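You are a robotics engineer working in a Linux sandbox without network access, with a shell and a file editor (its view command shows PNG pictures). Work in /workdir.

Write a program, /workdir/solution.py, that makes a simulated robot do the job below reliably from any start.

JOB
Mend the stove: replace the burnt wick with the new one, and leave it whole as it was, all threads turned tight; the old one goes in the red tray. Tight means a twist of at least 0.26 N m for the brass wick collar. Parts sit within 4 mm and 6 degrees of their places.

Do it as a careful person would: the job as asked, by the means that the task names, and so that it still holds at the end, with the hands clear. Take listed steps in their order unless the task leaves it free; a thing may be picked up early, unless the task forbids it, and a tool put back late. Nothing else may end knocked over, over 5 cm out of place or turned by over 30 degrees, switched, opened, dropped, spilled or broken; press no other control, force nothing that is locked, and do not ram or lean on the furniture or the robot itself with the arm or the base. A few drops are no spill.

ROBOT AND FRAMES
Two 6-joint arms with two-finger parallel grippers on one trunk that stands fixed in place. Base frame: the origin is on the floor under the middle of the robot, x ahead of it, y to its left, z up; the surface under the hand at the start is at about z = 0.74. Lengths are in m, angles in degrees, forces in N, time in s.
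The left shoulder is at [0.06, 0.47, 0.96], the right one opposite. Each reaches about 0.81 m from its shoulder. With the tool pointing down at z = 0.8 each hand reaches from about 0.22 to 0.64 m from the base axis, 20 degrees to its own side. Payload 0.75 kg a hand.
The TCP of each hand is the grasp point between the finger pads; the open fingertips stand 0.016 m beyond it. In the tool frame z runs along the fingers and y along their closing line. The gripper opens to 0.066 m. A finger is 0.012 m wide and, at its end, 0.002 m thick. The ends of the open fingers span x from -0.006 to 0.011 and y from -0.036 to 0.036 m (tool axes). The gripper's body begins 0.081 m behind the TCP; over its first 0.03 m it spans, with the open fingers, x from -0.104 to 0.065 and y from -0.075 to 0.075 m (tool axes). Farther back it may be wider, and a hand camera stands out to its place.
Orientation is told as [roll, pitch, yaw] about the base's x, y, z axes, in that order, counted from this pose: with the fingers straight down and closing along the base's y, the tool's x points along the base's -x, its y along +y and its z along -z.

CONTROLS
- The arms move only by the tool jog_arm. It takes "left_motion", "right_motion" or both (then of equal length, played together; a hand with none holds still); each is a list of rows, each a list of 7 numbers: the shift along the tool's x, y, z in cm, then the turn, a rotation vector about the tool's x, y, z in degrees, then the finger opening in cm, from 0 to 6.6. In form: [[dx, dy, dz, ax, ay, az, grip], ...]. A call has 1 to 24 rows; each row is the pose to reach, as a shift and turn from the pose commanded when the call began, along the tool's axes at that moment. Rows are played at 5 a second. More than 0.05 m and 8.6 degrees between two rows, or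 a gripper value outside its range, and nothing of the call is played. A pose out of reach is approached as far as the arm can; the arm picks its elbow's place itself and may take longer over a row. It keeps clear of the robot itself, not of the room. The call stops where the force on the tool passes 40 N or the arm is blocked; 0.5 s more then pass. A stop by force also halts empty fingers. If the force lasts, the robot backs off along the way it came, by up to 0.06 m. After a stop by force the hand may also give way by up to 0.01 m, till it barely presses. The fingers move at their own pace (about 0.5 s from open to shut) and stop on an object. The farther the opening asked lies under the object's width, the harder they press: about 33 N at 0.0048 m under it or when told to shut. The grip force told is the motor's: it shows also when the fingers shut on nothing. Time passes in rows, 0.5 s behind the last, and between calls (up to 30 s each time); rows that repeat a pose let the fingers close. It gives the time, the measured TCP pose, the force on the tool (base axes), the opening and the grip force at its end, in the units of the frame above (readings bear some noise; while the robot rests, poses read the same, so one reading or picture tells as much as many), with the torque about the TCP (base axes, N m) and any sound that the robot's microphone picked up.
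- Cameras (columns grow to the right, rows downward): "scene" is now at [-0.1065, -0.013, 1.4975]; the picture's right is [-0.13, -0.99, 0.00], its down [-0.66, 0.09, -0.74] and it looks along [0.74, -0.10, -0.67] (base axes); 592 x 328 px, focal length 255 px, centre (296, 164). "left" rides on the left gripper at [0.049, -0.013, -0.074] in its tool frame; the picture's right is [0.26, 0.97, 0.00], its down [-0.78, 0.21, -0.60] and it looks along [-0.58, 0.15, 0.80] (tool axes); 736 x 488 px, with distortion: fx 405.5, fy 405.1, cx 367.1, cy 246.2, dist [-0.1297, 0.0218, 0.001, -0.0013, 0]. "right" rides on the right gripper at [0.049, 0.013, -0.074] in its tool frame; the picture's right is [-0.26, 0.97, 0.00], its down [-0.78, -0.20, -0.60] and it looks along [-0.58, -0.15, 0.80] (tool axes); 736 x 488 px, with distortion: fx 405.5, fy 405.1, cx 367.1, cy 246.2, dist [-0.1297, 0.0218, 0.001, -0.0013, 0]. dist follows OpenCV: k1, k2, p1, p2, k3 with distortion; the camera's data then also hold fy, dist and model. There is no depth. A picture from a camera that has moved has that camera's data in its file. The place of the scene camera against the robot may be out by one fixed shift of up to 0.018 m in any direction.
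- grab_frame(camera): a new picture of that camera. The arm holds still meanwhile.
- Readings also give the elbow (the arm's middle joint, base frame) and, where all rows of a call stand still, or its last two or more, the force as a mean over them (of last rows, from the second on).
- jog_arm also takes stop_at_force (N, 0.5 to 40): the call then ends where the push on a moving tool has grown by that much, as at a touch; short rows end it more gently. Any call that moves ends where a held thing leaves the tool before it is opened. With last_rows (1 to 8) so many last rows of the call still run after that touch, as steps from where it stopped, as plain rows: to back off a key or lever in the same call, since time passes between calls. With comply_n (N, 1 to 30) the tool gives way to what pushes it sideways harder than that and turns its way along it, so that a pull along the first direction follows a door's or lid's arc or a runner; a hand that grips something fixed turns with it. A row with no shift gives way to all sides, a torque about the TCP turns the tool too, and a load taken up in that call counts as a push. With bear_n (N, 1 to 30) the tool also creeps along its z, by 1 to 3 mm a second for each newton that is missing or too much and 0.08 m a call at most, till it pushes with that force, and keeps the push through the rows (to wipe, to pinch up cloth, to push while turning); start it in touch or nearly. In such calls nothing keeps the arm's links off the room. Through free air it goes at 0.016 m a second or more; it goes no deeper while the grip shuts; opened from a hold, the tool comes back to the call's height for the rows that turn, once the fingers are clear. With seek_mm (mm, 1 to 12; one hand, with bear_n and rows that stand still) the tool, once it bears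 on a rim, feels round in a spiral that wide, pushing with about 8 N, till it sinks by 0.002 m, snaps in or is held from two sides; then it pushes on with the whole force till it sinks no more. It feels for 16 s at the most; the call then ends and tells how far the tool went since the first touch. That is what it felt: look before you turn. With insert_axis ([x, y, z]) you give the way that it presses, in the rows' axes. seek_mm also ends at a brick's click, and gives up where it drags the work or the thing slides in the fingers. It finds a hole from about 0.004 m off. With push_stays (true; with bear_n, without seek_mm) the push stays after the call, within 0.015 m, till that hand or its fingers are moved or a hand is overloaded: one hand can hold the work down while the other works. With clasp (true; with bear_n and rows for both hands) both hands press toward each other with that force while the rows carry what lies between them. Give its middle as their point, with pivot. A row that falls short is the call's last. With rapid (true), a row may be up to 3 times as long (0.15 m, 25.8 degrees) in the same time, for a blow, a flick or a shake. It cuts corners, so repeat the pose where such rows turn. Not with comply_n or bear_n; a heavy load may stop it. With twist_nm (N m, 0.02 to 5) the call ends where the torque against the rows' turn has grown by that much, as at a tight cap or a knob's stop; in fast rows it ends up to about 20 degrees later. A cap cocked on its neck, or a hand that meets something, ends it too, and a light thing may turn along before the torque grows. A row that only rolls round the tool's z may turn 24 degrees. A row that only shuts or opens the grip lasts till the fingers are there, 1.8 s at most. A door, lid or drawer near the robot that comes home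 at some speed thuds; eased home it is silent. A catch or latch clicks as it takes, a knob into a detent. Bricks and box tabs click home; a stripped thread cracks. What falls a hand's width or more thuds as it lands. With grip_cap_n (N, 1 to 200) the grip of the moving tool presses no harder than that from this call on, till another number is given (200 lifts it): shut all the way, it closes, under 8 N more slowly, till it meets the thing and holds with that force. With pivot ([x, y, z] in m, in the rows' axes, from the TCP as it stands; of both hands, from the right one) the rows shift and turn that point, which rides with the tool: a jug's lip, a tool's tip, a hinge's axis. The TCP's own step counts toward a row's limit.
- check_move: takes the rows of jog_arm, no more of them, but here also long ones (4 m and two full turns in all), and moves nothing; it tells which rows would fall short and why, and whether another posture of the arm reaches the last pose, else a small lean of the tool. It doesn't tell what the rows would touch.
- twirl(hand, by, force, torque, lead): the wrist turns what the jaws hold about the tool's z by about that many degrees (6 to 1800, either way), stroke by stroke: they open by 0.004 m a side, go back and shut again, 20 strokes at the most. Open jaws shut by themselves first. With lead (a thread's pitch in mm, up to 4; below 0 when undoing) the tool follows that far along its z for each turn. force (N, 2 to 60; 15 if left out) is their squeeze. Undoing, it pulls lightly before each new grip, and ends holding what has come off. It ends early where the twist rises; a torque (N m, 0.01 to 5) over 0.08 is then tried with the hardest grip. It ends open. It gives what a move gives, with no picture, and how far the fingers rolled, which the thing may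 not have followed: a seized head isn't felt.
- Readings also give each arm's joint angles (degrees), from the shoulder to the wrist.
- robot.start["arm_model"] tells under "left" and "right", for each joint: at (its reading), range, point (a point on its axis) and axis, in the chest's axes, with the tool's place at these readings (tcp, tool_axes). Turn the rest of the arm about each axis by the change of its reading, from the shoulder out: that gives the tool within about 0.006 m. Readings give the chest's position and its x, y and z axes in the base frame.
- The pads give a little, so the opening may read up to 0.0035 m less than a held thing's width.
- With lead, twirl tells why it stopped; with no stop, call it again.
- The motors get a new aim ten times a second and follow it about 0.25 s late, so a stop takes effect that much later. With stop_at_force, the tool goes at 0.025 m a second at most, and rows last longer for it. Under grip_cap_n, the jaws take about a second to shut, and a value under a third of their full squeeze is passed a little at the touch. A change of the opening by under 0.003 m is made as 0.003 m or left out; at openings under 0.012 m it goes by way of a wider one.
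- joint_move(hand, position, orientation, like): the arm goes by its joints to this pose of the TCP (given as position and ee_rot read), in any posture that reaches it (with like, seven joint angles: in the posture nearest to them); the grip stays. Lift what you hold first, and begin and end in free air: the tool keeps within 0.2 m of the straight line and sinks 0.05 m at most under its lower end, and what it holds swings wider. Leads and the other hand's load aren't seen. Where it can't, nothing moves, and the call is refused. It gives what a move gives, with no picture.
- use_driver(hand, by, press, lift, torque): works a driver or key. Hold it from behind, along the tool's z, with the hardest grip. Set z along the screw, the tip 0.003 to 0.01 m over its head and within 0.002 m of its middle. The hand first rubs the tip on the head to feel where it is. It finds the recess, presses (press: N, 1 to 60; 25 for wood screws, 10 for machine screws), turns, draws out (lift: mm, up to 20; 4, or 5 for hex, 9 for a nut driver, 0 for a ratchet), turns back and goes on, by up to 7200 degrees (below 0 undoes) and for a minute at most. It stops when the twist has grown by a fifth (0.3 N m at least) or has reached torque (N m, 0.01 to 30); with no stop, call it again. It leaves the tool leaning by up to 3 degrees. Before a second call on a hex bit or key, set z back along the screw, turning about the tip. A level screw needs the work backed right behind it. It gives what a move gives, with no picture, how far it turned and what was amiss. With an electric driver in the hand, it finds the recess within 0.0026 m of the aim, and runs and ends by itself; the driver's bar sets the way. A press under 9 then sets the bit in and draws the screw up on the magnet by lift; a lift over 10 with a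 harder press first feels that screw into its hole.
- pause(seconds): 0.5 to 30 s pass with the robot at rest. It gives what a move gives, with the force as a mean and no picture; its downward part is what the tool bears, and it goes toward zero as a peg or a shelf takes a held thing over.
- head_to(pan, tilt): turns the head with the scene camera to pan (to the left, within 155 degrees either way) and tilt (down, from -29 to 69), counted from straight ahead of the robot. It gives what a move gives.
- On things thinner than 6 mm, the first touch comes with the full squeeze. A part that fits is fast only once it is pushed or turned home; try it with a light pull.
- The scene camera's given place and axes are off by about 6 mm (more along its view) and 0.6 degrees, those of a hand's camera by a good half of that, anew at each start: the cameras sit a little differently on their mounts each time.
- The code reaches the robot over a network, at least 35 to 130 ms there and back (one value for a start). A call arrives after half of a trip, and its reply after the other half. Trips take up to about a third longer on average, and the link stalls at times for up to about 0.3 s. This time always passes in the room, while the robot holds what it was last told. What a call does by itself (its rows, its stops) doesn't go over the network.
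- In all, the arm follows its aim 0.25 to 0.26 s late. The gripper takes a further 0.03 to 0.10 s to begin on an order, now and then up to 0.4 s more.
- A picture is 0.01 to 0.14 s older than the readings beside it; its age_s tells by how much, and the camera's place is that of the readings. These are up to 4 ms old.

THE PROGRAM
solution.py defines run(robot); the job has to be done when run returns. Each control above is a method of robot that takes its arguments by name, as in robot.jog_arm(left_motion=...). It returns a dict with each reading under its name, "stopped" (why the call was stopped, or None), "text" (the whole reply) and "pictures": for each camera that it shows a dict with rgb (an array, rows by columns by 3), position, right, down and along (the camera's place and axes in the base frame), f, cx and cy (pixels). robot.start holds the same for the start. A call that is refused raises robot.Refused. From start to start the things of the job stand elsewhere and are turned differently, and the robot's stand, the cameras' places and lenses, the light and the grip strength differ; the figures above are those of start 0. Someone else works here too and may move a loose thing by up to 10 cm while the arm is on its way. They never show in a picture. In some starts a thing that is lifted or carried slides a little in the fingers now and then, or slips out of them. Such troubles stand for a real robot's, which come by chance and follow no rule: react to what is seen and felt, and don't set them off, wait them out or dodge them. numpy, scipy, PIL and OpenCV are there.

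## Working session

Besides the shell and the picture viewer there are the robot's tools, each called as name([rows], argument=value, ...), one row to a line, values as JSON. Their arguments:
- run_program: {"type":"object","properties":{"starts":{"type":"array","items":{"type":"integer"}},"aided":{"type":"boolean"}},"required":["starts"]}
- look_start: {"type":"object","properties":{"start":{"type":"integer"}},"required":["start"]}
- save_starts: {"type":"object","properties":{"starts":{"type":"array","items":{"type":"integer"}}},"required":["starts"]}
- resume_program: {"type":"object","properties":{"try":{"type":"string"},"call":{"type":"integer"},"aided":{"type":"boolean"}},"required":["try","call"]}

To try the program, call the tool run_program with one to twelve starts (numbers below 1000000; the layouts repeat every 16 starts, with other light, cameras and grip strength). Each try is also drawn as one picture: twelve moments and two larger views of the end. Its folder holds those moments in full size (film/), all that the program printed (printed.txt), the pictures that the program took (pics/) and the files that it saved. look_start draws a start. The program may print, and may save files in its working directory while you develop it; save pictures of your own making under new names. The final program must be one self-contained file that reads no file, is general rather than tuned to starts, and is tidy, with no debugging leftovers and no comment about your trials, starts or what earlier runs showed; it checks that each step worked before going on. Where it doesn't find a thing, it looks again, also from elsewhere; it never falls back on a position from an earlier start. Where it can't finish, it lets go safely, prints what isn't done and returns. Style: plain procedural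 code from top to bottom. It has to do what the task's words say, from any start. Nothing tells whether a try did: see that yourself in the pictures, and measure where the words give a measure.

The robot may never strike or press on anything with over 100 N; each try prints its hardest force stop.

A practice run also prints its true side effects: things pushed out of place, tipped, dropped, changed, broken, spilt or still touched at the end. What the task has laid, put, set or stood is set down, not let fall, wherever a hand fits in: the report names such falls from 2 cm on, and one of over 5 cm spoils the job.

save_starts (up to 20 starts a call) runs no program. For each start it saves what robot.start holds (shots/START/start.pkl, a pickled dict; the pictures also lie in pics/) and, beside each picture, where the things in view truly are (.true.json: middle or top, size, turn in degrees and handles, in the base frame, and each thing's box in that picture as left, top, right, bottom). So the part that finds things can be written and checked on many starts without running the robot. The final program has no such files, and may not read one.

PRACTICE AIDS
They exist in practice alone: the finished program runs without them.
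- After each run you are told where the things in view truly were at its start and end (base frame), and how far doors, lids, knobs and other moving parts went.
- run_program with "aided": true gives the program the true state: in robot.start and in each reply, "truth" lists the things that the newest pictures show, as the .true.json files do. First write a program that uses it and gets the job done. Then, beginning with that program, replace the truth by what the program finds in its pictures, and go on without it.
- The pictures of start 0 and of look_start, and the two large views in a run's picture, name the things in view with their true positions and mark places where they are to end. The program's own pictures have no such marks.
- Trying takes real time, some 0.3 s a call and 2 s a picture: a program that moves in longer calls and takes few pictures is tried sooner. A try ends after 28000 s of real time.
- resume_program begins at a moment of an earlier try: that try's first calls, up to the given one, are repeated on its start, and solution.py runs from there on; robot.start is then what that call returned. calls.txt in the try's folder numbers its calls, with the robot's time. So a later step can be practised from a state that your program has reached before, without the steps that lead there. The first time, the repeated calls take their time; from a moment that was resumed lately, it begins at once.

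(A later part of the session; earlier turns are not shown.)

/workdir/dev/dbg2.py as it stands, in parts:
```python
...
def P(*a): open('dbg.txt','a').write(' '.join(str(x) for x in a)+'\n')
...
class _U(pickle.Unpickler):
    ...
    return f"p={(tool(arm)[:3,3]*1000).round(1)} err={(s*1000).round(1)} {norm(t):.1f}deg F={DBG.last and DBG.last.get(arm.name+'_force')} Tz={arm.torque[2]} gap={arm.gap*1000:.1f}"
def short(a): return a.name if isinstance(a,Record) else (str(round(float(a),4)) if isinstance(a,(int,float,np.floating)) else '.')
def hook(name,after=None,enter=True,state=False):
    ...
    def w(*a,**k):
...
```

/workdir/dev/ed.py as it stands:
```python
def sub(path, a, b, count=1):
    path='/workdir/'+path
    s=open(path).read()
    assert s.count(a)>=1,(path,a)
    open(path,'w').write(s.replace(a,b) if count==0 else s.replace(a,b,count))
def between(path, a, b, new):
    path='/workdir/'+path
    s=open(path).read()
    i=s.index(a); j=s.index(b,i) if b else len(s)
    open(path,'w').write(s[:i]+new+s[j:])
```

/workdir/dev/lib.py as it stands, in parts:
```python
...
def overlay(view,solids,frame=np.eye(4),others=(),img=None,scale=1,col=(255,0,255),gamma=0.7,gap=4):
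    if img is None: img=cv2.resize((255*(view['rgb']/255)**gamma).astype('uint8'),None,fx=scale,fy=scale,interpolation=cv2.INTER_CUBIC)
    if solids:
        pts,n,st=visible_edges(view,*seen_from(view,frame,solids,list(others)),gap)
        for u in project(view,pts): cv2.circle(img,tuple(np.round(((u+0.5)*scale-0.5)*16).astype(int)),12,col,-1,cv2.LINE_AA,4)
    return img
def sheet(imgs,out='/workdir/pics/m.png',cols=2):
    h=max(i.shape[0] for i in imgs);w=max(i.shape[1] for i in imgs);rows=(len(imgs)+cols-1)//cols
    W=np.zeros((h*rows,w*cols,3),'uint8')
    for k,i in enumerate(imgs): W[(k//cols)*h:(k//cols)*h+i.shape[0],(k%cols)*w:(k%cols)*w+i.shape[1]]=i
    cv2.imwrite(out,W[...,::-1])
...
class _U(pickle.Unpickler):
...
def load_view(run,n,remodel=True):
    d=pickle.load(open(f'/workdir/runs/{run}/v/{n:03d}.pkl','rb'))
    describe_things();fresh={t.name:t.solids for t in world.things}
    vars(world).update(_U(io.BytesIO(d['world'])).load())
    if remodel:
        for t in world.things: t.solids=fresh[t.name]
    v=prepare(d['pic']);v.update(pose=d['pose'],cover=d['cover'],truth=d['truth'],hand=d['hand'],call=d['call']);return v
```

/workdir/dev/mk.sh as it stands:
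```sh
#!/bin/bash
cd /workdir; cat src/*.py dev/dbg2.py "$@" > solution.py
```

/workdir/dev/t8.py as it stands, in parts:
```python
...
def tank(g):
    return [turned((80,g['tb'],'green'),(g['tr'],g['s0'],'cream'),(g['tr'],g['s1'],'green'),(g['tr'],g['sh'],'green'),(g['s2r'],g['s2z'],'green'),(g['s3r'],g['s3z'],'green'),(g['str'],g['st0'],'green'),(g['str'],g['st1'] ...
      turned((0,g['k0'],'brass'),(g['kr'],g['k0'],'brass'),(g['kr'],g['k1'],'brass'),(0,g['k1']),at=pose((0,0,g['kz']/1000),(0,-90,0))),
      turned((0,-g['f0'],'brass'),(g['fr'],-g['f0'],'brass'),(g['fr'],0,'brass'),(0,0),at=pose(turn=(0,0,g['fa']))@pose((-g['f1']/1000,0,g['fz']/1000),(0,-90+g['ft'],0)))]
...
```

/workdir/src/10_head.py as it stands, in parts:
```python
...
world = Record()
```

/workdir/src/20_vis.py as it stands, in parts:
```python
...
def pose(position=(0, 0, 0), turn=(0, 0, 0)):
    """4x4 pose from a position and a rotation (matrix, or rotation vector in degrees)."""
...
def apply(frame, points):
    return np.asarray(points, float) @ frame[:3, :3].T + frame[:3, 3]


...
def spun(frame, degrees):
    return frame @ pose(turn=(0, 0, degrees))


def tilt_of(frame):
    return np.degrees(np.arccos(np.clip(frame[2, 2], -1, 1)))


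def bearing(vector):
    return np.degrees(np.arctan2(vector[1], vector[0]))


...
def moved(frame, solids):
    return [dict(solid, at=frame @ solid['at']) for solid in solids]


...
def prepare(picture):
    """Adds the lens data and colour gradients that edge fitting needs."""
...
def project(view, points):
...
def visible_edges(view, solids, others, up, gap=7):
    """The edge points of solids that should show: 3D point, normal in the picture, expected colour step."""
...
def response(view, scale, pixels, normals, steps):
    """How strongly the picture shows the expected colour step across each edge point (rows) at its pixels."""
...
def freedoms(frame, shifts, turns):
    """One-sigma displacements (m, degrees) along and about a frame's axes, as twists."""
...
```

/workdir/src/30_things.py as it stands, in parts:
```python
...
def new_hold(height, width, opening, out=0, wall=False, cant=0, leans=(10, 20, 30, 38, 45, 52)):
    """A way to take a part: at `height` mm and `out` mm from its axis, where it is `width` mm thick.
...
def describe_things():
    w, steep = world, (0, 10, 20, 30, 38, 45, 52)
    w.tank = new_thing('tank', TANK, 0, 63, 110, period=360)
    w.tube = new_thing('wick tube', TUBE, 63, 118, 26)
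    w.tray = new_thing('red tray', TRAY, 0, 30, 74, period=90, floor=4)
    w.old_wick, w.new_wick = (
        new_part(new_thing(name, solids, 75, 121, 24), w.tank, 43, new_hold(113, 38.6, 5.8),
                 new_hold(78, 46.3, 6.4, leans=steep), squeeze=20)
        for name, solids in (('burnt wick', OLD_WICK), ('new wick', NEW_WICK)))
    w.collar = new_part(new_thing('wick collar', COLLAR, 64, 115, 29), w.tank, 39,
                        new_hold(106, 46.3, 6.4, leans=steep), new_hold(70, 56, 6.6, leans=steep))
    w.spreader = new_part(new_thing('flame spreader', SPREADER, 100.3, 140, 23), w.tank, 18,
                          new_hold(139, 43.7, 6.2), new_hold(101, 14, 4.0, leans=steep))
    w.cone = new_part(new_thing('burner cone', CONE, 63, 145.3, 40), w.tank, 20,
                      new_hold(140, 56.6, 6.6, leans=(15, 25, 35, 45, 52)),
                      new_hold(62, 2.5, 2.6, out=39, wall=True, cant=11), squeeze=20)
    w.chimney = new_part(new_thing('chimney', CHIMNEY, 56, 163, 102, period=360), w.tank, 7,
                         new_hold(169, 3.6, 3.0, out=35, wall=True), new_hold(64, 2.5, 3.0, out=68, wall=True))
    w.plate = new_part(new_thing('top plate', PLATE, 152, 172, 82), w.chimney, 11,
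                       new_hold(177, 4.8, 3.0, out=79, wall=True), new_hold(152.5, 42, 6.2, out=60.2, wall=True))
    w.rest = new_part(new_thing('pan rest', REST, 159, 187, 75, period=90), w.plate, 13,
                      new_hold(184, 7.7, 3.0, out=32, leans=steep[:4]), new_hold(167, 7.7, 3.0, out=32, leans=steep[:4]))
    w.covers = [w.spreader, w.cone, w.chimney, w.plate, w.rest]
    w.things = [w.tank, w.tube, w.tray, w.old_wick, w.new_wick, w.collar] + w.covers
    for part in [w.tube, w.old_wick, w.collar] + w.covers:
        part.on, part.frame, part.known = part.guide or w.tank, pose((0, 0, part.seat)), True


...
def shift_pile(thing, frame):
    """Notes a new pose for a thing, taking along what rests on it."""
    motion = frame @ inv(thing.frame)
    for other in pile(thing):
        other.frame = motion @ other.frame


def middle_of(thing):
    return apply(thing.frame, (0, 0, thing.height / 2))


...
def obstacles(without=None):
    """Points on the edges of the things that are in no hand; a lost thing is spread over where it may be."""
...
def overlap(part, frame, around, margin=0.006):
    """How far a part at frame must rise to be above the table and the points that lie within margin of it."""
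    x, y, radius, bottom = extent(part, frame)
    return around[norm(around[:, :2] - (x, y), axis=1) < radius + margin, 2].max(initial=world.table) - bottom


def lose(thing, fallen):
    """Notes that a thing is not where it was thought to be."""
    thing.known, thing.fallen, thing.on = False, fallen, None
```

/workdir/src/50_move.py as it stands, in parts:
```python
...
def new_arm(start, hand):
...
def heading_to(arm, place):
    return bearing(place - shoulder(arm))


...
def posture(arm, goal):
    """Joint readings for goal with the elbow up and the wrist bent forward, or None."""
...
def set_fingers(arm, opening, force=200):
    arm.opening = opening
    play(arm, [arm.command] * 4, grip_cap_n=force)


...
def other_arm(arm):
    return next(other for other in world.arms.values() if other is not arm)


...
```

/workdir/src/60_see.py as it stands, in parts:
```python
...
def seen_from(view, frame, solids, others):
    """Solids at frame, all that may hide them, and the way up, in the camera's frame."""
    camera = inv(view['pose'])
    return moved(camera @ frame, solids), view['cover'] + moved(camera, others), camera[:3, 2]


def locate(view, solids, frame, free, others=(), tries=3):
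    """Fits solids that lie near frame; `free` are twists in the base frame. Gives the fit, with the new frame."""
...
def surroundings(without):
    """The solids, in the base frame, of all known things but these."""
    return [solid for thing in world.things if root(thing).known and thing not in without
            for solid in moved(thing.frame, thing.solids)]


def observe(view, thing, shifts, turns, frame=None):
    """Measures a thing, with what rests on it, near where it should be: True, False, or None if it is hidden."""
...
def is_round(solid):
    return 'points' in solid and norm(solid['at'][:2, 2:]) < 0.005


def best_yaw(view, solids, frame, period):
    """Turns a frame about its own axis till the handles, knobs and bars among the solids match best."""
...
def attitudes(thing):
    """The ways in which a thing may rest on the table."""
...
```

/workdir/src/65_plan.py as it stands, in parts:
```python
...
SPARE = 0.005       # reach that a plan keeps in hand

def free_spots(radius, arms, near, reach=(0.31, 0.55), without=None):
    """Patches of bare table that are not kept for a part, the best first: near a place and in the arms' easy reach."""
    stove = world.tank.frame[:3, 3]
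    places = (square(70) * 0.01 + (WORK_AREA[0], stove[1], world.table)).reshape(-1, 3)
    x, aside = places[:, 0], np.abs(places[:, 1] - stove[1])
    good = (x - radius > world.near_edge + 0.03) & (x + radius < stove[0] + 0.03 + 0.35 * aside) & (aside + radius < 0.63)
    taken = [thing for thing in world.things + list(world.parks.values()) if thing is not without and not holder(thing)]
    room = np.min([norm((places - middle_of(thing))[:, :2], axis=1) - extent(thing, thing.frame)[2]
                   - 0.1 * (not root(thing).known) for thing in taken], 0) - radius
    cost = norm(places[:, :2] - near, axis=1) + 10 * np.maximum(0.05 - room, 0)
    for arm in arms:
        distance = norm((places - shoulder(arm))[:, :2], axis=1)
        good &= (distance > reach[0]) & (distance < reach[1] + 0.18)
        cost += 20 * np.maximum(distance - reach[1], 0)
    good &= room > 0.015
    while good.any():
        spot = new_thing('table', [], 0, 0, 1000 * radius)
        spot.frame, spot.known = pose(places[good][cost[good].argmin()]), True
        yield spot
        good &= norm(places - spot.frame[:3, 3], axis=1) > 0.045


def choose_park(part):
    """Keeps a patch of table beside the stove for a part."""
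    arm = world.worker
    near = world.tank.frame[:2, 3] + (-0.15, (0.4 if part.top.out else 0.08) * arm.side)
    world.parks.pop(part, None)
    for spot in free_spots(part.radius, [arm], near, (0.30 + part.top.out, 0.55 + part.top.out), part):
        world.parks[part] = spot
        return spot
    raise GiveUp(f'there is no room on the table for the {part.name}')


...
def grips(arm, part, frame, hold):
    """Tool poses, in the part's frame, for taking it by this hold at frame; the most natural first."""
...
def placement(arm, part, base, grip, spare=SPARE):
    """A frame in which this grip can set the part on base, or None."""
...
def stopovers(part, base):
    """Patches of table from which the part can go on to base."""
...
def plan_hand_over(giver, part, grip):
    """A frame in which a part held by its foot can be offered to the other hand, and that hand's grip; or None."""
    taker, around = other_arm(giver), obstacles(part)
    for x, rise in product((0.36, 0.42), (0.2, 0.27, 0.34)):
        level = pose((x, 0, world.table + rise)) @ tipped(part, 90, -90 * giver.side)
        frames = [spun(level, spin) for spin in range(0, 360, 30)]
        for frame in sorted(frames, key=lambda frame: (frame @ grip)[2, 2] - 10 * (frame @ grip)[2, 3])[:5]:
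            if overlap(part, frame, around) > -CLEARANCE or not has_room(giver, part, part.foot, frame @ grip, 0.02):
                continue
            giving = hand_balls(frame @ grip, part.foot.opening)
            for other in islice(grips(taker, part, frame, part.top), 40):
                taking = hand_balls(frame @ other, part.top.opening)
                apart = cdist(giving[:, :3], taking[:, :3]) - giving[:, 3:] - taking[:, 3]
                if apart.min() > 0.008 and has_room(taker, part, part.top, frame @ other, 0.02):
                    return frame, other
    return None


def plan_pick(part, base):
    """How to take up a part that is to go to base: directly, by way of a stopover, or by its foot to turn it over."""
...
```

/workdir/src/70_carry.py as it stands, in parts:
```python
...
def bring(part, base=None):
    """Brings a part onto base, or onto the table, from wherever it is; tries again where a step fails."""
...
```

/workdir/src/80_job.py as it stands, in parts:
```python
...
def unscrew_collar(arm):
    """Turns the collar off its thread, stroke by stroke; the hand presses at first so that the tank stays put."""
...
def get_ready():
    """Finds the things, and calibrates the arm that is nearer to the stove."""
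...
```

```bash
cd /workdir; export OMP_NUM_THREADS=1 OPENBLAS_NUM_THREADS=1; sed -i "s/def short(a): return a.name if/def short(a): return getattr(a,'name','hold') if/" dev/dbg2.py; bash dev/mk.sh; time (seq 0 15 | xargs -P2 -I{} sh -c 'python3 dev/sim.py {} 2>&1 | tail -4 | cut -c1-260')
```

```text
The stove is mended.
1 t 623 calls 252 looks 63 cpu 13 rest:l0 plat:l0 chim:l0 cone:l15 spre:l10 wick:l10 wick:l20 coll:l0 spre:l10 cone:l15 chim:l0 plat:l0 rest:l0
The stove is mended.
0 t 677 calls 269 looks 70 cpu 17 rest:l0 plat:l0 chim:l0 cone:l15 spre:l10 wick:l10 wick:r10 wick:l10 coll:l0 spre:l10 cone:l15 chim:l0 plat:l0 rest:l0
The stove is mended.
2 t 621 calls 252 looks 63 cpu 14 rest:l0 plat:l0 chim:l0 cone:l15 spre:l10 wick:l20 wick:l10 coll:l0 spre:l10 cone:l15 chim:l0 plat:l0 rest:l0
The stove is mended.
3 t 622 calls 252 looks 63 cpu 14 rest:l0 plat:l0 chim:l0 cone:l15 spre:l10 wick:l30 wick:l10 coll:l0 spre:l10 cone:l15 chim:l0 plat:l0 rest:l0
The stove is mended.
5 t 620 calls 252 looks 63 cpu 15 rest:l0 plat:l0 chim:l0 cone:l15 spre:l10 wick:l30 wick:l10 coll:l0 spre:l10 cone:l15 chim:l0 plat:l0 rest:l0
The stove is mended.
4 t 675 calls 270 looks 70 cpu 22 rest:l0 plat:l0 chim:l0 cone:l15 spre:l10 wick:l10 wick:r38 wick:l10 coll:l0 spre:l10 cone:l15 chim:l0 plat:l0 rest:l0
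The stove is mended.
6 t 622 calls 252 looks 63 cpu 15 rest:l0 plat:l0 chim:l0 cone:l15 spre:l10 wick:l45 wick:l30 coll:l0 spre:l10 cone:l15 chim:l0 plat:l0 rest:l0
The stove is mended.
7 t 622 calls 252 looks 63 cpu 15 rest:l0 plat:l0 chim:l0 cone:l15 spre:l10 wick:l45 wick:l10 coll:l0 spre:l10 cone:l15 chim:l0 plat:l0 rest:l0
The stove is mended.
8 t 622 calls 253 looks 63 cpu 15 rest:l0 plat:l0 chim:l0 cone:l15 spre:l10 wick:l30 wick:l10 coll:l0 spre:l10 cone:l15 chim:l0 plat:l0 rest:l0
The stove is mended.
9 t 621 calls 252 looks 63 cpu 14 rest:l0 plat:l0 chim:l0 cone:l15 spre:l10 wick:l38 wick:l10 coll:l0 spre:l10 cone:l15 chim:l0 plat:l0 rest:l0
The stove is mended.
10 t 622 calls 252 looks 63 cpu 14 rest:l0 plat:l0 chim:l0 cone:l15 spre:l10 wick:l30 wick:l10 coll:l0 spre:l10 cone:l15 chim:l0 plat:l0 rest:l0
The stove is mended.
11 t 676 calls 270 looks 70 cpu 18 rest:l0 plat:l0 chim:l0 cone:l15 spre:l10 wick:l10 wick:r10 wick:l10 coll:l0 spre:l10 cone:l15 chim:l0 plat:l0 rest:l0
The stove is mended.
12 t 678 calls 270 looks 70 cpu 16 rest:l0 plat:l0 chim:l0 cone:l15 spre:l10 wick:l38 wick:r10 wick:l10 coll:l0 spre:l10 cone:l15 chim:l0 plat:l0 rest:l0
The stove is mended.
13 t 622 calls 252 looks 63 cpu 14 rest:l0 plat:l0 chim:l0 cone:l15 spre:l10 wick:l10 wick:l20 coll:l0 spre:l10 cone:l15 chim:l0 plat:l0 rest:l0
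The stove is mended.
14 t 617 calls 252 looks 63 cpu 14 rest:l0 plat:l0 chim:l0 cone:l15 spre:l10 wick:l10 wick:l10 coll:l0 spre:l10 cone:l15 chim:l0 plat:l0 rest:l0
The stove is mended.
15 t 625 calls 254 looks 63 cpu 12 rest:l0 plat:l0 chim:l0 cone:l15 spre:l10 wick:l10 wick:l38 coll:l0 spre:l10 cone:l15 chim:l0 plat:l0 rest:l0
real	2m4.670s
user	4m0.217s
sys	0m3.345s
```

```bash
cd /workdir; export OMP_NUM_THREADS=1 OPENBLAS_NUM_THREADS=1; cat dev/t11.py; python3 - <<'E'
exec(open('/workdir/dev/ed.py').read())
between('dev/lib.py','def load_view','','''def load_view(run,n,remodel=True):
    d=pickle.load(open(f'/workdir/runs/{run}/v/{n:03d}.pkl','rb'))
    describe_things();fresh={t.name:t for t in world.things}
    vars(world).update(_U(io.BytesIO(d['world'])).load())
    if remodel:
        for t in world.things:
            for k in('solids','points','period','top','foot'):
                if hasattr(fresh[t.name],k) and (k in('solids','points','period') or not hasattr(t,k)): setattr(t,k,getattr(fresh[t.name],k))
        for a in world.arms.values():
            if hasattr(a,'chain'): a.links=a.chain
    v=prepare(d['pic']);v.update(pose=d['pose'],cover=d['cover'],truth=d['truth'],hand=d['hand'],call=d['call']);return v
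''')
E
cat > /tmp/a.py <<'E'
exec(open('/workdir/dev/lib.py').read())
ims=[]
for run,n in (('019_start8',4),('019_start8',6),('019_start10',5),('019_start13',7)):
    v=load_view(run,n);t=world.tank
    print(observe(v,t,0.003,1))
    c=world.chimney
    for d in (0,7,100):
        f=best_yaw(v,c.solids,spun(c.frame,d),360);r=locate(v,c.solids,f,freedoms(f,0.002,(0.7,0.7,3)),surroundings([c]))
        r2=locate(v,t.solids,t.frame,freedoms(t.frame,0.002,(0.7,0.7,3)),surroundings([t]))
        print(run,n,d,round(bearing(r['frame'][:,0]),1),round(r['share'],2),round(bearing(r2['frame'][:,0]),1),round(r2['share'],2),[(k,x.get('yaw')) for k,x in v['truth'].items() if 'chim' in k or 'tank' in k])
    ims.append(overlay(v,c.solids,r['frame'],surroundings([c]),gap=5))
sheet(ims)
E
python3 /tmp/a.py
```

```text
exec(open('/workdir/dev/lib.py').read())
for s in map(int,sys.argv[1:]):
    d=pickle.load(open(f'/workdir/shots/{s}/start.pkl','rb'))
    T={x['name']:x for x in json.load(open(glob.glob(f'/workdir/shots/{s}/**/*scene*.true.json',recursive=True)[0]))['things']}
    world.arms={};world.table=0.74;world.near_edge=0.22;world.far_edge=0.72;describe_things()
    p=d['pictures']['scene'];v=dict(prepare(p),pose=camera_pose(p),cover=[])
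    o=f'{s}: '
    for th,n in((world.tank,'stove chimney'),(world.tray,'red tray'),(world.new_wick,'new wick')):
        t=time.time();r=search(v,th,np.array([0.45,0.0]),0.75)
        tr=np.array(T[n]['centre'][:2]) if n in T else np.full(2,np.nan)
        o+=f'| {th.name} {time.time()-t:.1f}s '
        if r:
            e=[norm(x['frame'][:2,3]-tr)*1000 for x in r]
            o+=f"err {e[0]:.0f} sh {r[0]['share']:.2f} li {r[0]['likeness']:.2f} n {r[0]['count']:.0f} yaw {bearing(r[0]['frame'][:,0]):.0f} false {max([x['share']+x['likeness'] for x,k in zip(r,e) if k>40]+[0]):.2f} "
            shift_pile(th,r[0]['frame']);th.known=True
    print(o,flush=True)
True
019_start8 4 0 1.3 0.71 1.9 0.65 [('stove chimney', -90.0), ('paraffin stove tank', -90.0)]
019_start8 4 7 1.3 0.71 1.9 0.65 [('stove chimney', -90.0), ('paraffin stove tank', -90.0)]
019_start8 4 100 1.3 0.71 1.9 0.65 [('stove chimney', -90.0), ('paraffin stove tank', -90.0)]
True
019_start8 6 0 -0.8 0.75 -0.6 0.64 [('stove chimney', -90.0), ('paraffin stove tank', -90.0)]
019_start8 6 7 -0.8 0.75 -0.6 0.64 [('stove chimney', -90.0), ('paraffin stove tank', -90.0)]
019_start8 6 100 -0.8 0.75 -0.6 0.64 [('stove chimney', -90.0), ('paraffin stove tank', -90.0)]
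True
019_start10 5 0 0.5 0.71 0.4 0.59 [('stove chimney', -90.0), ('paraffin stove tank', -90.0)]
019_start10 5 7 0.5 0.71 0.4 0.59 [('stove chimney', -90.0), ('paraffin stove tank', -90.0)]
019_start10 5 100 0.5 0.71 0.4 0.59 [('stove chimney', -90.0), ('paraffin stove tank', -90.0)]
True
019_start13 7 0 179.9 0.77 -0.2 0.66 [('stove chimney', -90.0), ('paraffin stove tank', -90.0)]
019_start13 7 7 179.9 0.77 -0.2 0.66 [('stove chimney', -90.0), ('paraffin stove tank', -90.0)]
019_start13 7 100 179.9 0.77 -0.2 0.66 [('stove chimney', -90.0), ('paraffin stove tank', -90.0)]
```

View /workdir/pics/m.png

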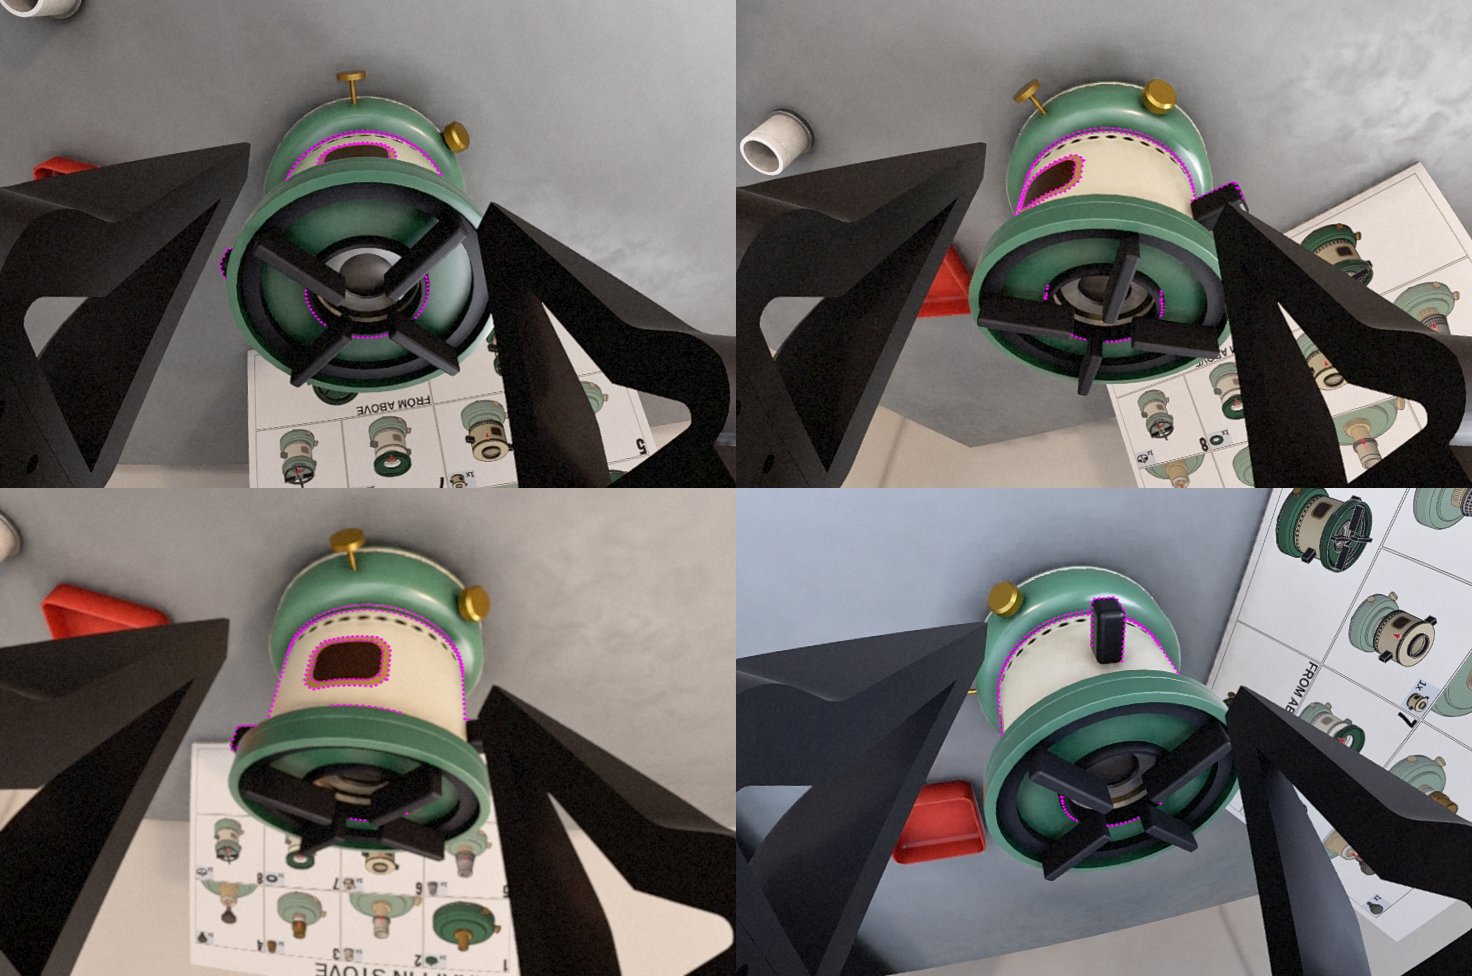

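```bash
cd /workdir; export OMP_NUM_THREADS=1 OPENBLAS_NUM_THREADS=1; python3 - <<'E'
exec(open('/workdir/dev/ed.py').read())
between('src/60_see.py','def best_yaw','# -------','''def best_yaw(view, solids, frame, period):
    """Turns a frame about its own axis till the handles, knobs and bars among the solids match best."""
    odd, plain = [s for s in solids if not is_round(s)], [s for s in solids if is_round(s)]

    def match(yaw):
        points, normals, steps = visible_edges(view, *seen_from(view, spun(frame, yaw), odd, moved(frame, plain)))
        shown = response(view, 'coarse', project(view, points)[:, None], normals, steps) if len(points) else 0
        return np.sum(np.tanh(shown / 0.2) - 0.2) - abs(yaw) / 60

    return spun(frame, max(np.arange(-period / 2, period / 2, 2.5), key=match))


''')
E
python3 dev/t11.py 0 1 2 3 4 5 6 7 > /tmp/o1 & python3 dev/t11.py 8 9 10 11 12 13 14 15 > /tmp/o2; wait; cat /tmp/o1 /tmp/o2 | cut -c1-230
cat > dev/t40.py <<'E'
"""planning coverage for fallen parts"""
exec(open('/workdir/dev/lib.py').read())
rng=np.random.default_rng(int(sys.argv[1]))
for trial in range(int(sys.argv[2])):
    s=rng.integers(16)
    st=pickle.load(open(f'/workdir/shots/{s}/start.pkl','rb'))
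    T={x['name']:x for x in json.load(open(glob.glob(f'/workdir/shots/{s}/**/*scene*.true.json',recursive=True)[0]))['things']}
    vars(world).update(table=0.74,near_edge=0.22,far_edge=0.76,parks={})
    world.arms={h:new_arm(st,h) for h in('left','right')};world.worker=world.arms['left'];describe_things();w=world
    for th,n in((w.tank,'stove chimney'),(w.tray,'stove scrap'),(w.new_wick,'new wick')):
        shift_pile(th,pose([*T[n].get('centre',T[n].get('top'))[:2],0.74]));th.known=True
    for p in [w.spreader,w.collar]+w.covers[1:]: choose_park(p)
    order=w.covers[::-1]+[w.collar,w.old_wick]
    k=rng.integers(7);part=order[k]
    for p in order[:k]: p.on=None;p.frame=w.parks.pop(p).frame
    dest=w.parks[part].frame[:3,3] if part in w.parks else w.tray.frame[:3,3]
    part.on=None;part.fallen=True;ways=attitudes(part)
    way=ways[1] if len(ways)==2 or rng.random()<0.3 else ways[rng.integers(2,len(ways))]
    for _ in range(1000):
        pl=w.tank.frame[:3,3]+rng.random()*(dest-w.tank.frame[:3,3])+np.r_[rng.normal(0,0.05,2),0]
        f=pose(pl)@way
        if overlap(part,f,obstacles(part),0)<0.003+0.02*(part is w.cone or part is w.spreader): break
    part.frame=f;base=part.guide if rng.random()<0.5 and part is not w.old_wick else (w.tray if part is w.old_wick else choose_park(part))
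    t=time.time();o=f'{s} {part.name:14} at {(middle_of(part)[:2]*1000).round()} tilt {tilt_of(f):.0f} to {bearing(f[:,2])-heading_to(w.worker,pl):.0f} base {base.name}: '
    try:
        arm,hold,grip=plan_pick(part,base)
        o+=f"{arm.name} {'foot' if hold is part.foot else 'top'} lean {min(tilt_of(grip),180-tilt_of(grip)):.0f} wl {180-tilt_of(f@grip):.0f} q {posture(arm,f@grip)[3:].round()}"
        if hold is part.foot:
            fr,g2=plan_hand_over(arm,part,grip);tk=other_arm(arm)
            o+=f" HO {apply(fr,(0,0,part.height/2)).round(2)} qg {posture(arm,fr@grip).round()} qt {posture(tk,fr@g2).round()}"
            arm,grip=tk,g2;part.frame=fr
        arm.held=part
        for stop in chain([base],stopovers(part,base)):
            goal=placement(arm,part,stop,grip,0.002 if stop.solids else SPARE)
            if goal is not None: o+=f" -> {stop.name} {'' if stop is base else 'via'} {goal[:2,3].round(2)} wl {180-tilt_of(goal@grip):.0f}";break
        else: o+=' NO STOP'
    except GiveUp as e: o+='GIVEUP'
    print(o,f'{time.time()-t:.0f}s',flush=True)
E
python3 dev/t40.py 1 22 > /tmp/o1 2>&1 & python3 dev/t40.py 2 22 > /tmp/o2 2>&1; wait; cat /tmp/o1 /tmp/o2 | sed -e 's/  */ /g' -e 's/\[ /[/g' -e 's/\. / /g' | cut -c1-230
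```

```text
0: | tank 2.0s err 18 sh 0.58 li 0.53 n 76 yaw 2 false 0.00 | red tray 0.5s err 13 sh 0.75 li 0.76 n 16 yaw 59 false 0.00 | new wick 0.3s err 17 sh 0.55 li 0.85 n 25 yaw -0 false 0.00 
1: | tank 1.9s err 20 sh 0.56 li 0.61 n 65 yaw -0 false 0.00 | red tray 0.5s err 18 sh 0.67 li 0.78 n 13 yaw 43 false 0.00 | new wick 0.3s err 16 sh 0.51 li 0.84 n 23 yaw -0 false 0.00 
2: | tank 1.9s err 17 sh 0.54 li 0.63 n 63 yaw -0 false 0.00 | red tray 0.5s err 15 sh 0.77 li 0.80 n 12 yaw 3 false 0.00 | new wick 0.3s err 13 sh 0.59 li 0.78 n 27 yaw 0 false 0.00 
3: | tank 1.9s err 21 sh 0.55 li 0.54 n 71 yaw -0 false 0.00 | red tray 0.5s err 20 sh 0.71 li 0.80 n 14 yaw 33 false 0.00 | new wick 0.3s err 16 sh 0.62 li 0.80 n 29 yaw 0 false 0.00 
4: | tank 2.1s err 37 sh 0.62 li 0.57 n 73 yaw -0 false 0.00 | red tray 0.6s err 36 sh 0.47 li 0.55 n 7 yaw 1 false 0.00 | new wick 0.4s err 31 sh 0.59 li 0.81 n 26 yaw -0 false 0.00 
5: | tank 2.0s err 32 sh 0.59 li 0.58 n 72 yaw 2 false 0.00 | red tray 0.6s err 20 sh 0.63 li 0.40 n 11 yaw 15 false 0.00 | new wick 0.4s err 27 sh 0.60 li 0.81 n 27 yaw -0 false 0.00 
6: | tank 2.1s err 19 sh 0.59 li 0.58 n 72 yaw -0 false 0.00 | red tray 0.5s err 14 sh 0.78 li 0.77 n 15 yaw 31 false 0.00 | new wick 0.4s err 17 sh 0.44 li 0.45 n 20 yaw -0 false 0.00 
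7: | tank 2.1s err 34 sh 0.60 li 0.64 n 66 yaw 3 false 0.00 | red tray 0.6s err 25 sh 0.65 li 0.47 n 11 yaw 60 false 0.00 | new wick 0.4s err 25 sh 0.61 li 0.82 n 28 yaw 0 false 0.00 
8: | tank 1.9s err 10 sh 0.53 li 0.51 n 62 yaw 3 false 0.00 | red tray 0.4s err 11 sh 0.57 li 0.40 n 11 yaw 74 false 0.00 | new wick 0.3s err 11 sh 0.58 li 0.83 n 27 yaw -0 false 0.00 
9: | tank 2.0s err 16 sh 0.62 li 0.50 n 78 yaw -0 false 0.00 | red tray 0.5s err 14 sh 0.89 li 0.52 n 13 yaw -2 false 0.00 | new wick 0.3s err 17 sh 0.67 li 0.82 n 30 yaw -0 false 0.00 
10: | tank 2.0s err 28 sh 0.63 li 0.67 n 77 yaw 2 false 0.00 | red tray 0.6s err 27 sh 0.82 li 0.78 n 16 yaw 59 false 0.00 | new wick 0.3s err 26 sh 0.68 li 0.80 n 31 yaw -0 false 0.00 
11: | tank 1.9s err 13 sh 0.64 li 0.56 n 74 yaw 2 false 0.00 | red tray 0.5s err 11 sh 0.78 li 0.62 n 13 yaw 14 false 0.00 | new wick 0.4s err 13 sh 0.66 li 0.75 n 30 yaw 0 false 0.00 
12: | tank 2.1s err 17 sh 0.62 li 0.54 n 81 yaw -0 false 0.00 | red tray 0.6s err 16 sh 0.77 li 0.75 n 17 yaw 45 false 0.00 | new wick 0.4s err 18 sh 0.69 li 0.74 n 31 yaw -0 false 0.00 
13: | tank 2.0s err 7 sh 0.48 li 0.52 n 59 yaw 3 false 0.00 | red tray 0.6s err 5 sh 0.77 li 0.73 n 15 yaw -1 false 0.00 | new wick 0.4s 
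14: | tank 2.1s err 10 sh 0.55 li 0.55 n 67 yaw -0 false 0.00 | red tray 0.5s err nan sh 0.86 li 0.74 n 21 yaw 43 false 0.00 | new wick 0.3s err 9 sh 0.57 li 0.73 n 26 yaw 0 false 0.00 
15: | tank 2.0s err 7 sh 0.50 li 0.63 n 59 yaw 2 false 0.00 | red tray 0.5s err 8 sh 0.82 li 0.75 n 17 yaw 78 false 0.00 | new wick 0.3s err 5 sh 0.57 li 0.78 n 25 yaw -0 false 0.00 
7 burner cone at [505 417.] tilt 98 to 7 base tank: left foot lean 23 wl 59 q [-159 49 -152.] HO [0.36 0 0.94] qg [37 21 105 88 59 -58.] qt [39 25 112 109 53 42.] -> table via [0.29 -0.03] wl 15 0s
2 burnt wick at [590 159.] tilt 95 to -70 base red tray: GIVEUP 0s
15 flame spreader at [506 309.] tilt 180 to 20 base table: left foot lean 10 wl 10 q [0 39 -0.] HO [0.36 0 0.94] qg [40 29 109 113 58 49.] qt [43 22 105 85 40 67.] -> table via [0.3 -0.02] wl 30 0s
10 burnt wick at [574 207.] tilt 95 to -13 base red tray: GIVEUP 0s
15 burner cone at [506 418.] tilt 98 to -33 base table: left foot lean 23 wl 59 q [117 51 -132.] HO [0.36 0 0.94] qg [37 21 105 88 59 -58.] qt [39 25 112 109 53 42.] -> table via [0.29 -0.03] wl 15 0s
15 wick collar at [343 342.] tilt 180 to 24 base table: left foot lean 0 wl 0 q [0 35 -0.] HO [0.36 0 0.94] qg [40 32 111 124 67 -144.] qt [40 33 110 124 67 -0.] -> table via [0.29 -0.02] wl 0 0s
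11 chimney at [626 515.] tilt 90 to -5 base tank: left foot lean 35 wl 55 q [146 26 21.] HO [0.36 0 0.94] qg [48 11 117 153 24 -43.] qt [35 25 116 118 69 -56.] -> table via [0.36 -0.17] wl 0 0s
5 wick collar at [369 287.] tilt 99 to 31 base tank: left foot lean 30 wl 51 q [-122 48 -6.] HO [0.36 0 0.94] qg [43 22 105 85 40 67.] qt [39 31 107 111 61 70.] -> table via [0.34 0 ] wl 10 0s
13 chimney at [455 438.] tilt 90 to 25 base tank: left top lean 50 wl 48 q [27 103 -9.] -> tank [0.55 0.25] wl 50 0s
3 pan rest at [521 468.] tilt 180 to 0 base table: left foot lean 0 wl 0 q [-0 46 -47.] HO [0.36 0 0.94] qg [41 30 107 122 64 50.] qt [38 37 104 121 67 138.] -> table via [0.33 -0.09] wl 0 0s
7 flame spreader at [456 343.] tilt 64 to 198 base table: left top lean 20 wl 44 q [-142 32 -13.] -> table [0.39 0.34] wl 20 0s
8 wick collar at [416 214.] tilt 180 to 36 base tank: left foot lean 0 wl 0 q [-0 50 -0.] HO [0.36 0 0.94] qg [40 32 111 124 67 -156.] qt [40 33 110 124 67 59.] -> table via [0.3 -0.02] wl 0 0s
10 pan rest at [600 504.] tilt 180 to -4 base table: left foot lean 0 wl 0 q [0 59 43.] HO [0.36 -0 0.94] qg [41 30 107 122 64 50.] qt [38 37 104 121 67 138.] -> table via [0.33 0.05] wl 0 0s
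7 burnt wick at [613 26.] tilt 95 to 59 base red tray: GIVEUP 0s
11 flame spreader at [375 230.] tilt 64 to -83 base tank: left top lean 20 wl 44 q [-41 70 -37.] -> tank [0.55 0.2 ] wl 20 0s
9 pan rest at [418 602.] tilt 180 to -20 base table: left foot lean 0 wl 0 q [0 35 27.] HO [0.36 -0 0.94] qg [41 30 107 122 64 50.] qt [38 37 104 121 67 138.] -> table via [0.33 -0.07] wl 0 0s
8 wick collar at [439 293.] tilt 99 to -55 base tank: GIVEUP 0s
5 chimney at [406 582.] tilt 180 to -18 base tank: left foot lean 0 wl 0 q [-0 44 -89.] HO [0.36 -0 0.94] qg [38 20 116 119 65 -65.] qt [35 25 116 118 69 -56.] -> table via [0.36 -0.02] wl 0 0s
0 burner cone at [499 324.] tilt 98 to -2 base tank: left foot lean 36 wl 58 q [122 45 -86.] HO [0.36 0 0.94] qg [42 17 104 68 49 -66.] qt [39 25 112 109 53 42.] -> table via [0.29 -0.02] wl 15 0s
5 flame spreader at [446 398.] tilt 64 to 51 base tank: GIVEUP 0s
0 top plate at [635 628.] tilt 180 to -15 base chimney: left foot lean 0 wl 0 q [-0 62 -90.] HO [0.36 -0 0.94] qg [42 24 111 122 62 -68.] qt [40 22 108 119 61 -48.] -> table via [0.34 -0.07] wl 0 0s
12 top plate at [640 628.] tilt 180 to -15 base table: left foot lean 0 wl 0 q [-0 63 -90.] HO [0.36 -0 0.94] qg [42 24 111 122 62 -68.] qt [40 22 108 119 61 -48.] NO STOP 0s
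13 top plate at [587 721.] tilt 180 to -25 base chimney: left foot lean 0 wl 0 q [-0 59 -90.] HO [0.36 -0 0.94] qg [41 25 109 121 62 -56.] qt [37 28 101 115 62 -15.] -> table via [0.34 -0.12] wl 0 0s
5 chimney at [415 560.] tilt 90 to -134 base table: left top lean 35 wl 55 q [-81 56 153.] -> table [0.4 0.7] wl 35 0s
14 top plate at [637 692.] tilt 180 to -21 base table: left foot lean 0 wl 0 q [-0 67 -90.] HO [0.36 -0 0.94] qg [42 24 110 122 62 -61.] qt [37 28 101 115 62 -15.] -> table via [0.34 -0.12] wl 0 0s
2 wick collar at [372 233.] tilt 99 to 37 base table: left foot lean 30 wl 51 q [-109 46 -16.] HO [0.36 0 0.94] qg [43 22 105 85 40 67.] qt [39 31 107 110 61 70.] -> table via [0.29 -0.03] wl 10 0s
9 wick collar at [436 159.] tilt 180 to 40 base tank: left foot lean 10 wl 10 q [0 41 -0.] HO [0.36 0 0.94] qg [41 28 111 118 56 26.] qt [40 33 110 124 67 59.] -> table via [0.3 -0.01] wl 0 0s
8 burner cone at [348 439.] tilt 180 to 6 base table: left foot lean 11 wl 11 q [-1 25 -89.] HO [0.36 0 0.94] qg [38 20 114 111 54 -52.] qt [39 25 112 109 53 42.] -> table via [0.29 -0.03] wl 15 0s
4 chimney at [531 515.] tilt 90 to -125 base tank: left top lean 35 wl 55 q [-78 56 -35.] -> tank [0.55 0.3 ] wl 35 0s
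15 burnt wick at [580 284.] tilt 95 to 60 base red tray: GIVEUP 0s
15 flame spreader at [444 350.] tilt 64 to -103 base table: left top lean 20 wl 44 q [-54 58 -40.] -> table [0.44 0.34] wl 20 0s
14 chimney at [461 454.] tilt 90 to -38 base table: left foot lean 35 wl 55 q [115 50 -169.] HO [0.36 0 0.94] qg [36 27 92 77 78 -52.] qt [35 25 116 118 69 -56.] -> table via [0.36 -0.14] wl 0 0s
11 burner cone at [396 282.] tilt 98 to -131 base tank: left top lean 45 wl 53 q [-88 52 -20.] -> tank [0.55 0.2 ] wl 45 0s
15 wick collar at [473 337.] tilt 99 to 38 base tank: GIVEUP 0s
4 chimney at [490 523.] tilt 90 to -47 base tank: left top lean 50 wl 48 q [-40 94 170.] -> tank [0.55 0.3 ] wl 50 0s
4 flame spreader at [390 372.] tilt 180 to 16 base table: left foot lean 0 wl 0 q [-0 37 -0.] HO [0.36 0 0.94] qg [40 32 111 124 67 -136.] qt [43 22 105 85 40 67.] -> table via [0.34 0 ] wl 30 0s
10 flame spreader at [416 381.] tilt 64 to -86 base tank: left top lean 20 wl 44 q [-43 66 -34.] -> tank [0.55 0.25] wl 20 0s
13 pan rest at [540 454.] tilt 180 to 2 base top plate: left foot lean 0 wl 0 q [-0 49 -46.] HO [0.36 0 0.94] qg [41 30 107 122 64 50.] qt [38 37 104 121 67 138.] -> table via [0.33 -0.11] wl 0 0s
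3 wick collar at [339 243.] tilt 99 to 179 base table: left foot lean 52 wl 29 q [-0 79 -1.] HO [0.36 0 0.94] qg [47 22 92 38 43 114.] qt [46 21 96 51 39 101.] -> table via [0.28 -0.04] wl 45 0s
10 burner cone at [419 323.] tilt 98 to 122 base table: left top lean 45 wl 53 q [77 55 -154.] -> table [0.45 0.44] wl 45 0s
10 top plate at [684 690.] tilt 180 to -19 base chimney: left foot lean 20 wl 20 q [-20 62 -109.] HO [0.36 -0 0.94] qg [41 24 103 95 62 -73.] qt [40 22 108 119 61 -48.] -> table via [0.34 0.06] wl 0 0s
5 burnt wick at [566 182.] tilt 180 to 30 base red tray: left foot lean 0 wl 0 q [-0 77 -0.] HO [0.36 0 0.94] qg [40 32 111 124 67 -150.] qt [38 33 104 109 67 100.] -> table via [0.34 0 ] wl 10 0s
2 top plate at [622 701.] tilt 180 to -22 base chimney: left foot lean 0 wl 0 q [-0 64 -90.] HO [0.36 -0 0.94] qg [41 24 110 122 62 -60.] qt [37 28 101 115 62 -15.] -> table via [0.35 -0.05] wl 0 0s
14 burnt wick at [378 176.] tilt 95 to 3 base red tray: GIVEUP 0s
```

```bash
cd /workdir; export OMP_NUM_THREADS=1 OPENBLAS_NUM_THREADS=1; python3 - <<'E'
exec(open('/workdir/dev/ed.py').read())
p='src/30_things.py'
sub(p,"new_hold(78, 46.3, 6.4, leans=steep)","new_hold(78, 46.3, 6.4, leans=steep + (70, 90))")
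sub(p,"new_hold(70, 56, 6.6, leans=steep))","new_hold(70, 56, 6.6, leans=steep + (70, 90)))")
p='src/65_plan.py'
sub(p,"for other in islice(grips(taker, part, frame, part.top), 40):","for other in grips(taker, part, frame, part.top):")
sub(p,'''reach=(0.31, 0.55), without=None):
    """Patches of bare table that are not kept for a part, the best first: near a place and in the arms' easy reach."""''',
'''reach=(0.31, 0.55), without=None, kept=()):
    """Patches of bare table, the best first: near a place, in the arms' easy reach and clear of those kept."""''')
sub(p,"world.things + list(world.parks.values()) if","world.things + list(kept) if")
sub(p,'''    for spot in free_spots(part.radius, [arm], near, (0.30 + part.top.out, 0.55 + part.top.out), part):
''','''    reach = 0.30 + part.top.out, 0.55 + part.top.out
    for spot in free_spots(part.radius, [arm], near, reach, part, world.parks.values()):
''')
sub('dev/t40.py',"if overlap(part,f,obstacles(part),0)<","if norm((pl-w.tank.frame[:3,3])[:2])>0.1 and overlap(part,f,obstacles(part),0)<")
E
cat >> dev/dbg2.py <<'E'
START=int(os.getcwd().split('start')[-1]) if 'start' in os.getcwd() else -1
E
cat > dev/x3.py <<'E'
def flip(part):
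    F=pose((0,0,part.height),(180,0,0))
    part.solids=moved(F,part.solids);part.points=apply(F,part.points);part.frame=part.frame@F
    part.top,part.foot=part.foot,part.top
    for h in(part.top,part.foot): h.height=2*part.seat+part.height-h.height
    part.fallen=True
def both_ways(part):
    P('######## FLIP',part.name)
    flip(part)
    try: bring(part)
    finally: flip(part)
    P('######## BACK',part.name)
    lose(part,True);bring(part)
_take0=take
def take(arm,part,hold):
    set_fingers(arm,0,200 if hold.wall else part.squeeze);P('   WIDTH',part.name,round(hold.height*1000),arm.gap,'expected',hold.width)
    if 0.0006<arm.gap<2*hold.width+0.003 and arm.gap>0.7*hold.width-0.002: hold.width=arm.gap
    _take0(arm,part,hold)
def mend_stove(to_do):
    w=world;get_ready()
    which={0:[w.rest],1:[w.plate],2:[w.chimney],3:[w.cone],7:[w.spreader],8:[w.new_wick],9:[w.collar]}[START]
    if which==[w.new_wick]: return both_ways(w.new_wick)
    for part in reversed(w.covers):
        bring(part)
        if part in which: return both_ways(part)
    unscrew_collar(w.worker);bring(w.collar);both_ways(w.collar)
E
python3 dev/t40.py 3 30 > /tmp/o1 2>&1 & python3 dev/t40.py 4 30 > /tmp/o2 2>&1; wait; cat /tmp/o1 /tmp/o2 | sed -e 's/  */ /g' -e 's/\[ /[/g' -e 's/\. / /g' | grep -E "GIVEUP|NO STOP|Error|wick" | cut -c1-200; bash dev/mk.sh dev/x3.py
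```

```text
11 burnt wick at [432 -130.] tilt 95 to 118 base red tray: right foot lean 38 wl 47 q [134 27 24.] HO [0.36 0 0.94] qg [44 21 101 68 38 85.] qt [45 23 114 124 41 5.] -> table via [0.32 0 ] wl 20 1s
15 wick collar at [407 200.] tilt 99 to 218 base table: left foot lean 70 wl 11 q [7 64 30.] HO [0.36 0 0.94] qg [52 28 76 14 61 136.] qt [40 33 110 124 67 29.] -> table via [0.29 -0.02] wl 0 0s
0 burnt wick at [584 -135.] tilt 95 to 169 base red tray: GIVEUP 0s
5 wick collar at [580 228.] tilt 99 to 65 base table: GIVEUP 0s
0 burnt wick at [579 -160.] tilt 95 to -9 base red tray: GIVEUP 0s
15 burnt wick at [434 161.] tilt 95 to 80 base red tray: GIVEUP 0s
11 burnt wick at [610 92.] tilt 95 to -5 base red tray: GIVEUP 0s
15 wick collar at [438 288.] tilt 99 to -54 base tank: left foot lean 38 wl 43 q [74 44 41.] HO [0.36 0 0.94] qg [44 21 101 68 38 85.] qt [39 31 107 110 61 70.] -> table via [0.29 -0.02] wl 10 0s
12 wick collar at [391 149.] tilt 180 to 44 base table: left foot lean 0 wl 0 q [0 53 -0.] HO [0.36 0 0.94] qg [40 32 111 124 67 -164.] qt [40 33 110 124 67 59.] -> table via [0.32 0.01] wl 0 0s
2 burnt wick at [524 119.] tilt 95 to 77 base red tray: GIVEUP 0s
0 burnt wick at [627 3.] tilt 95 to -21 base red tray: GIVEUP 0s
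6 flame spreader at [439 140.] tilt 64 to 21 base table: GIVEUP 0s
14 wick collar at [578 397.] tilt 99 to 128 base tank: GIVEUP 0s
14 burnt wick at [516 314.] tilt 95 to -61 base red tray: GIVEUP 0s
1 wick collar at [422 216.] tilt 99 to 95 base tank: left foot lean 30 wl 51 q [-45 80 -42.] HO [0.36 0 0.94] qg [43 22 105 85 40 67.] qt [39 31 107 110 61 70.] -> table via [0.28 0.05] wl 10 0s
```

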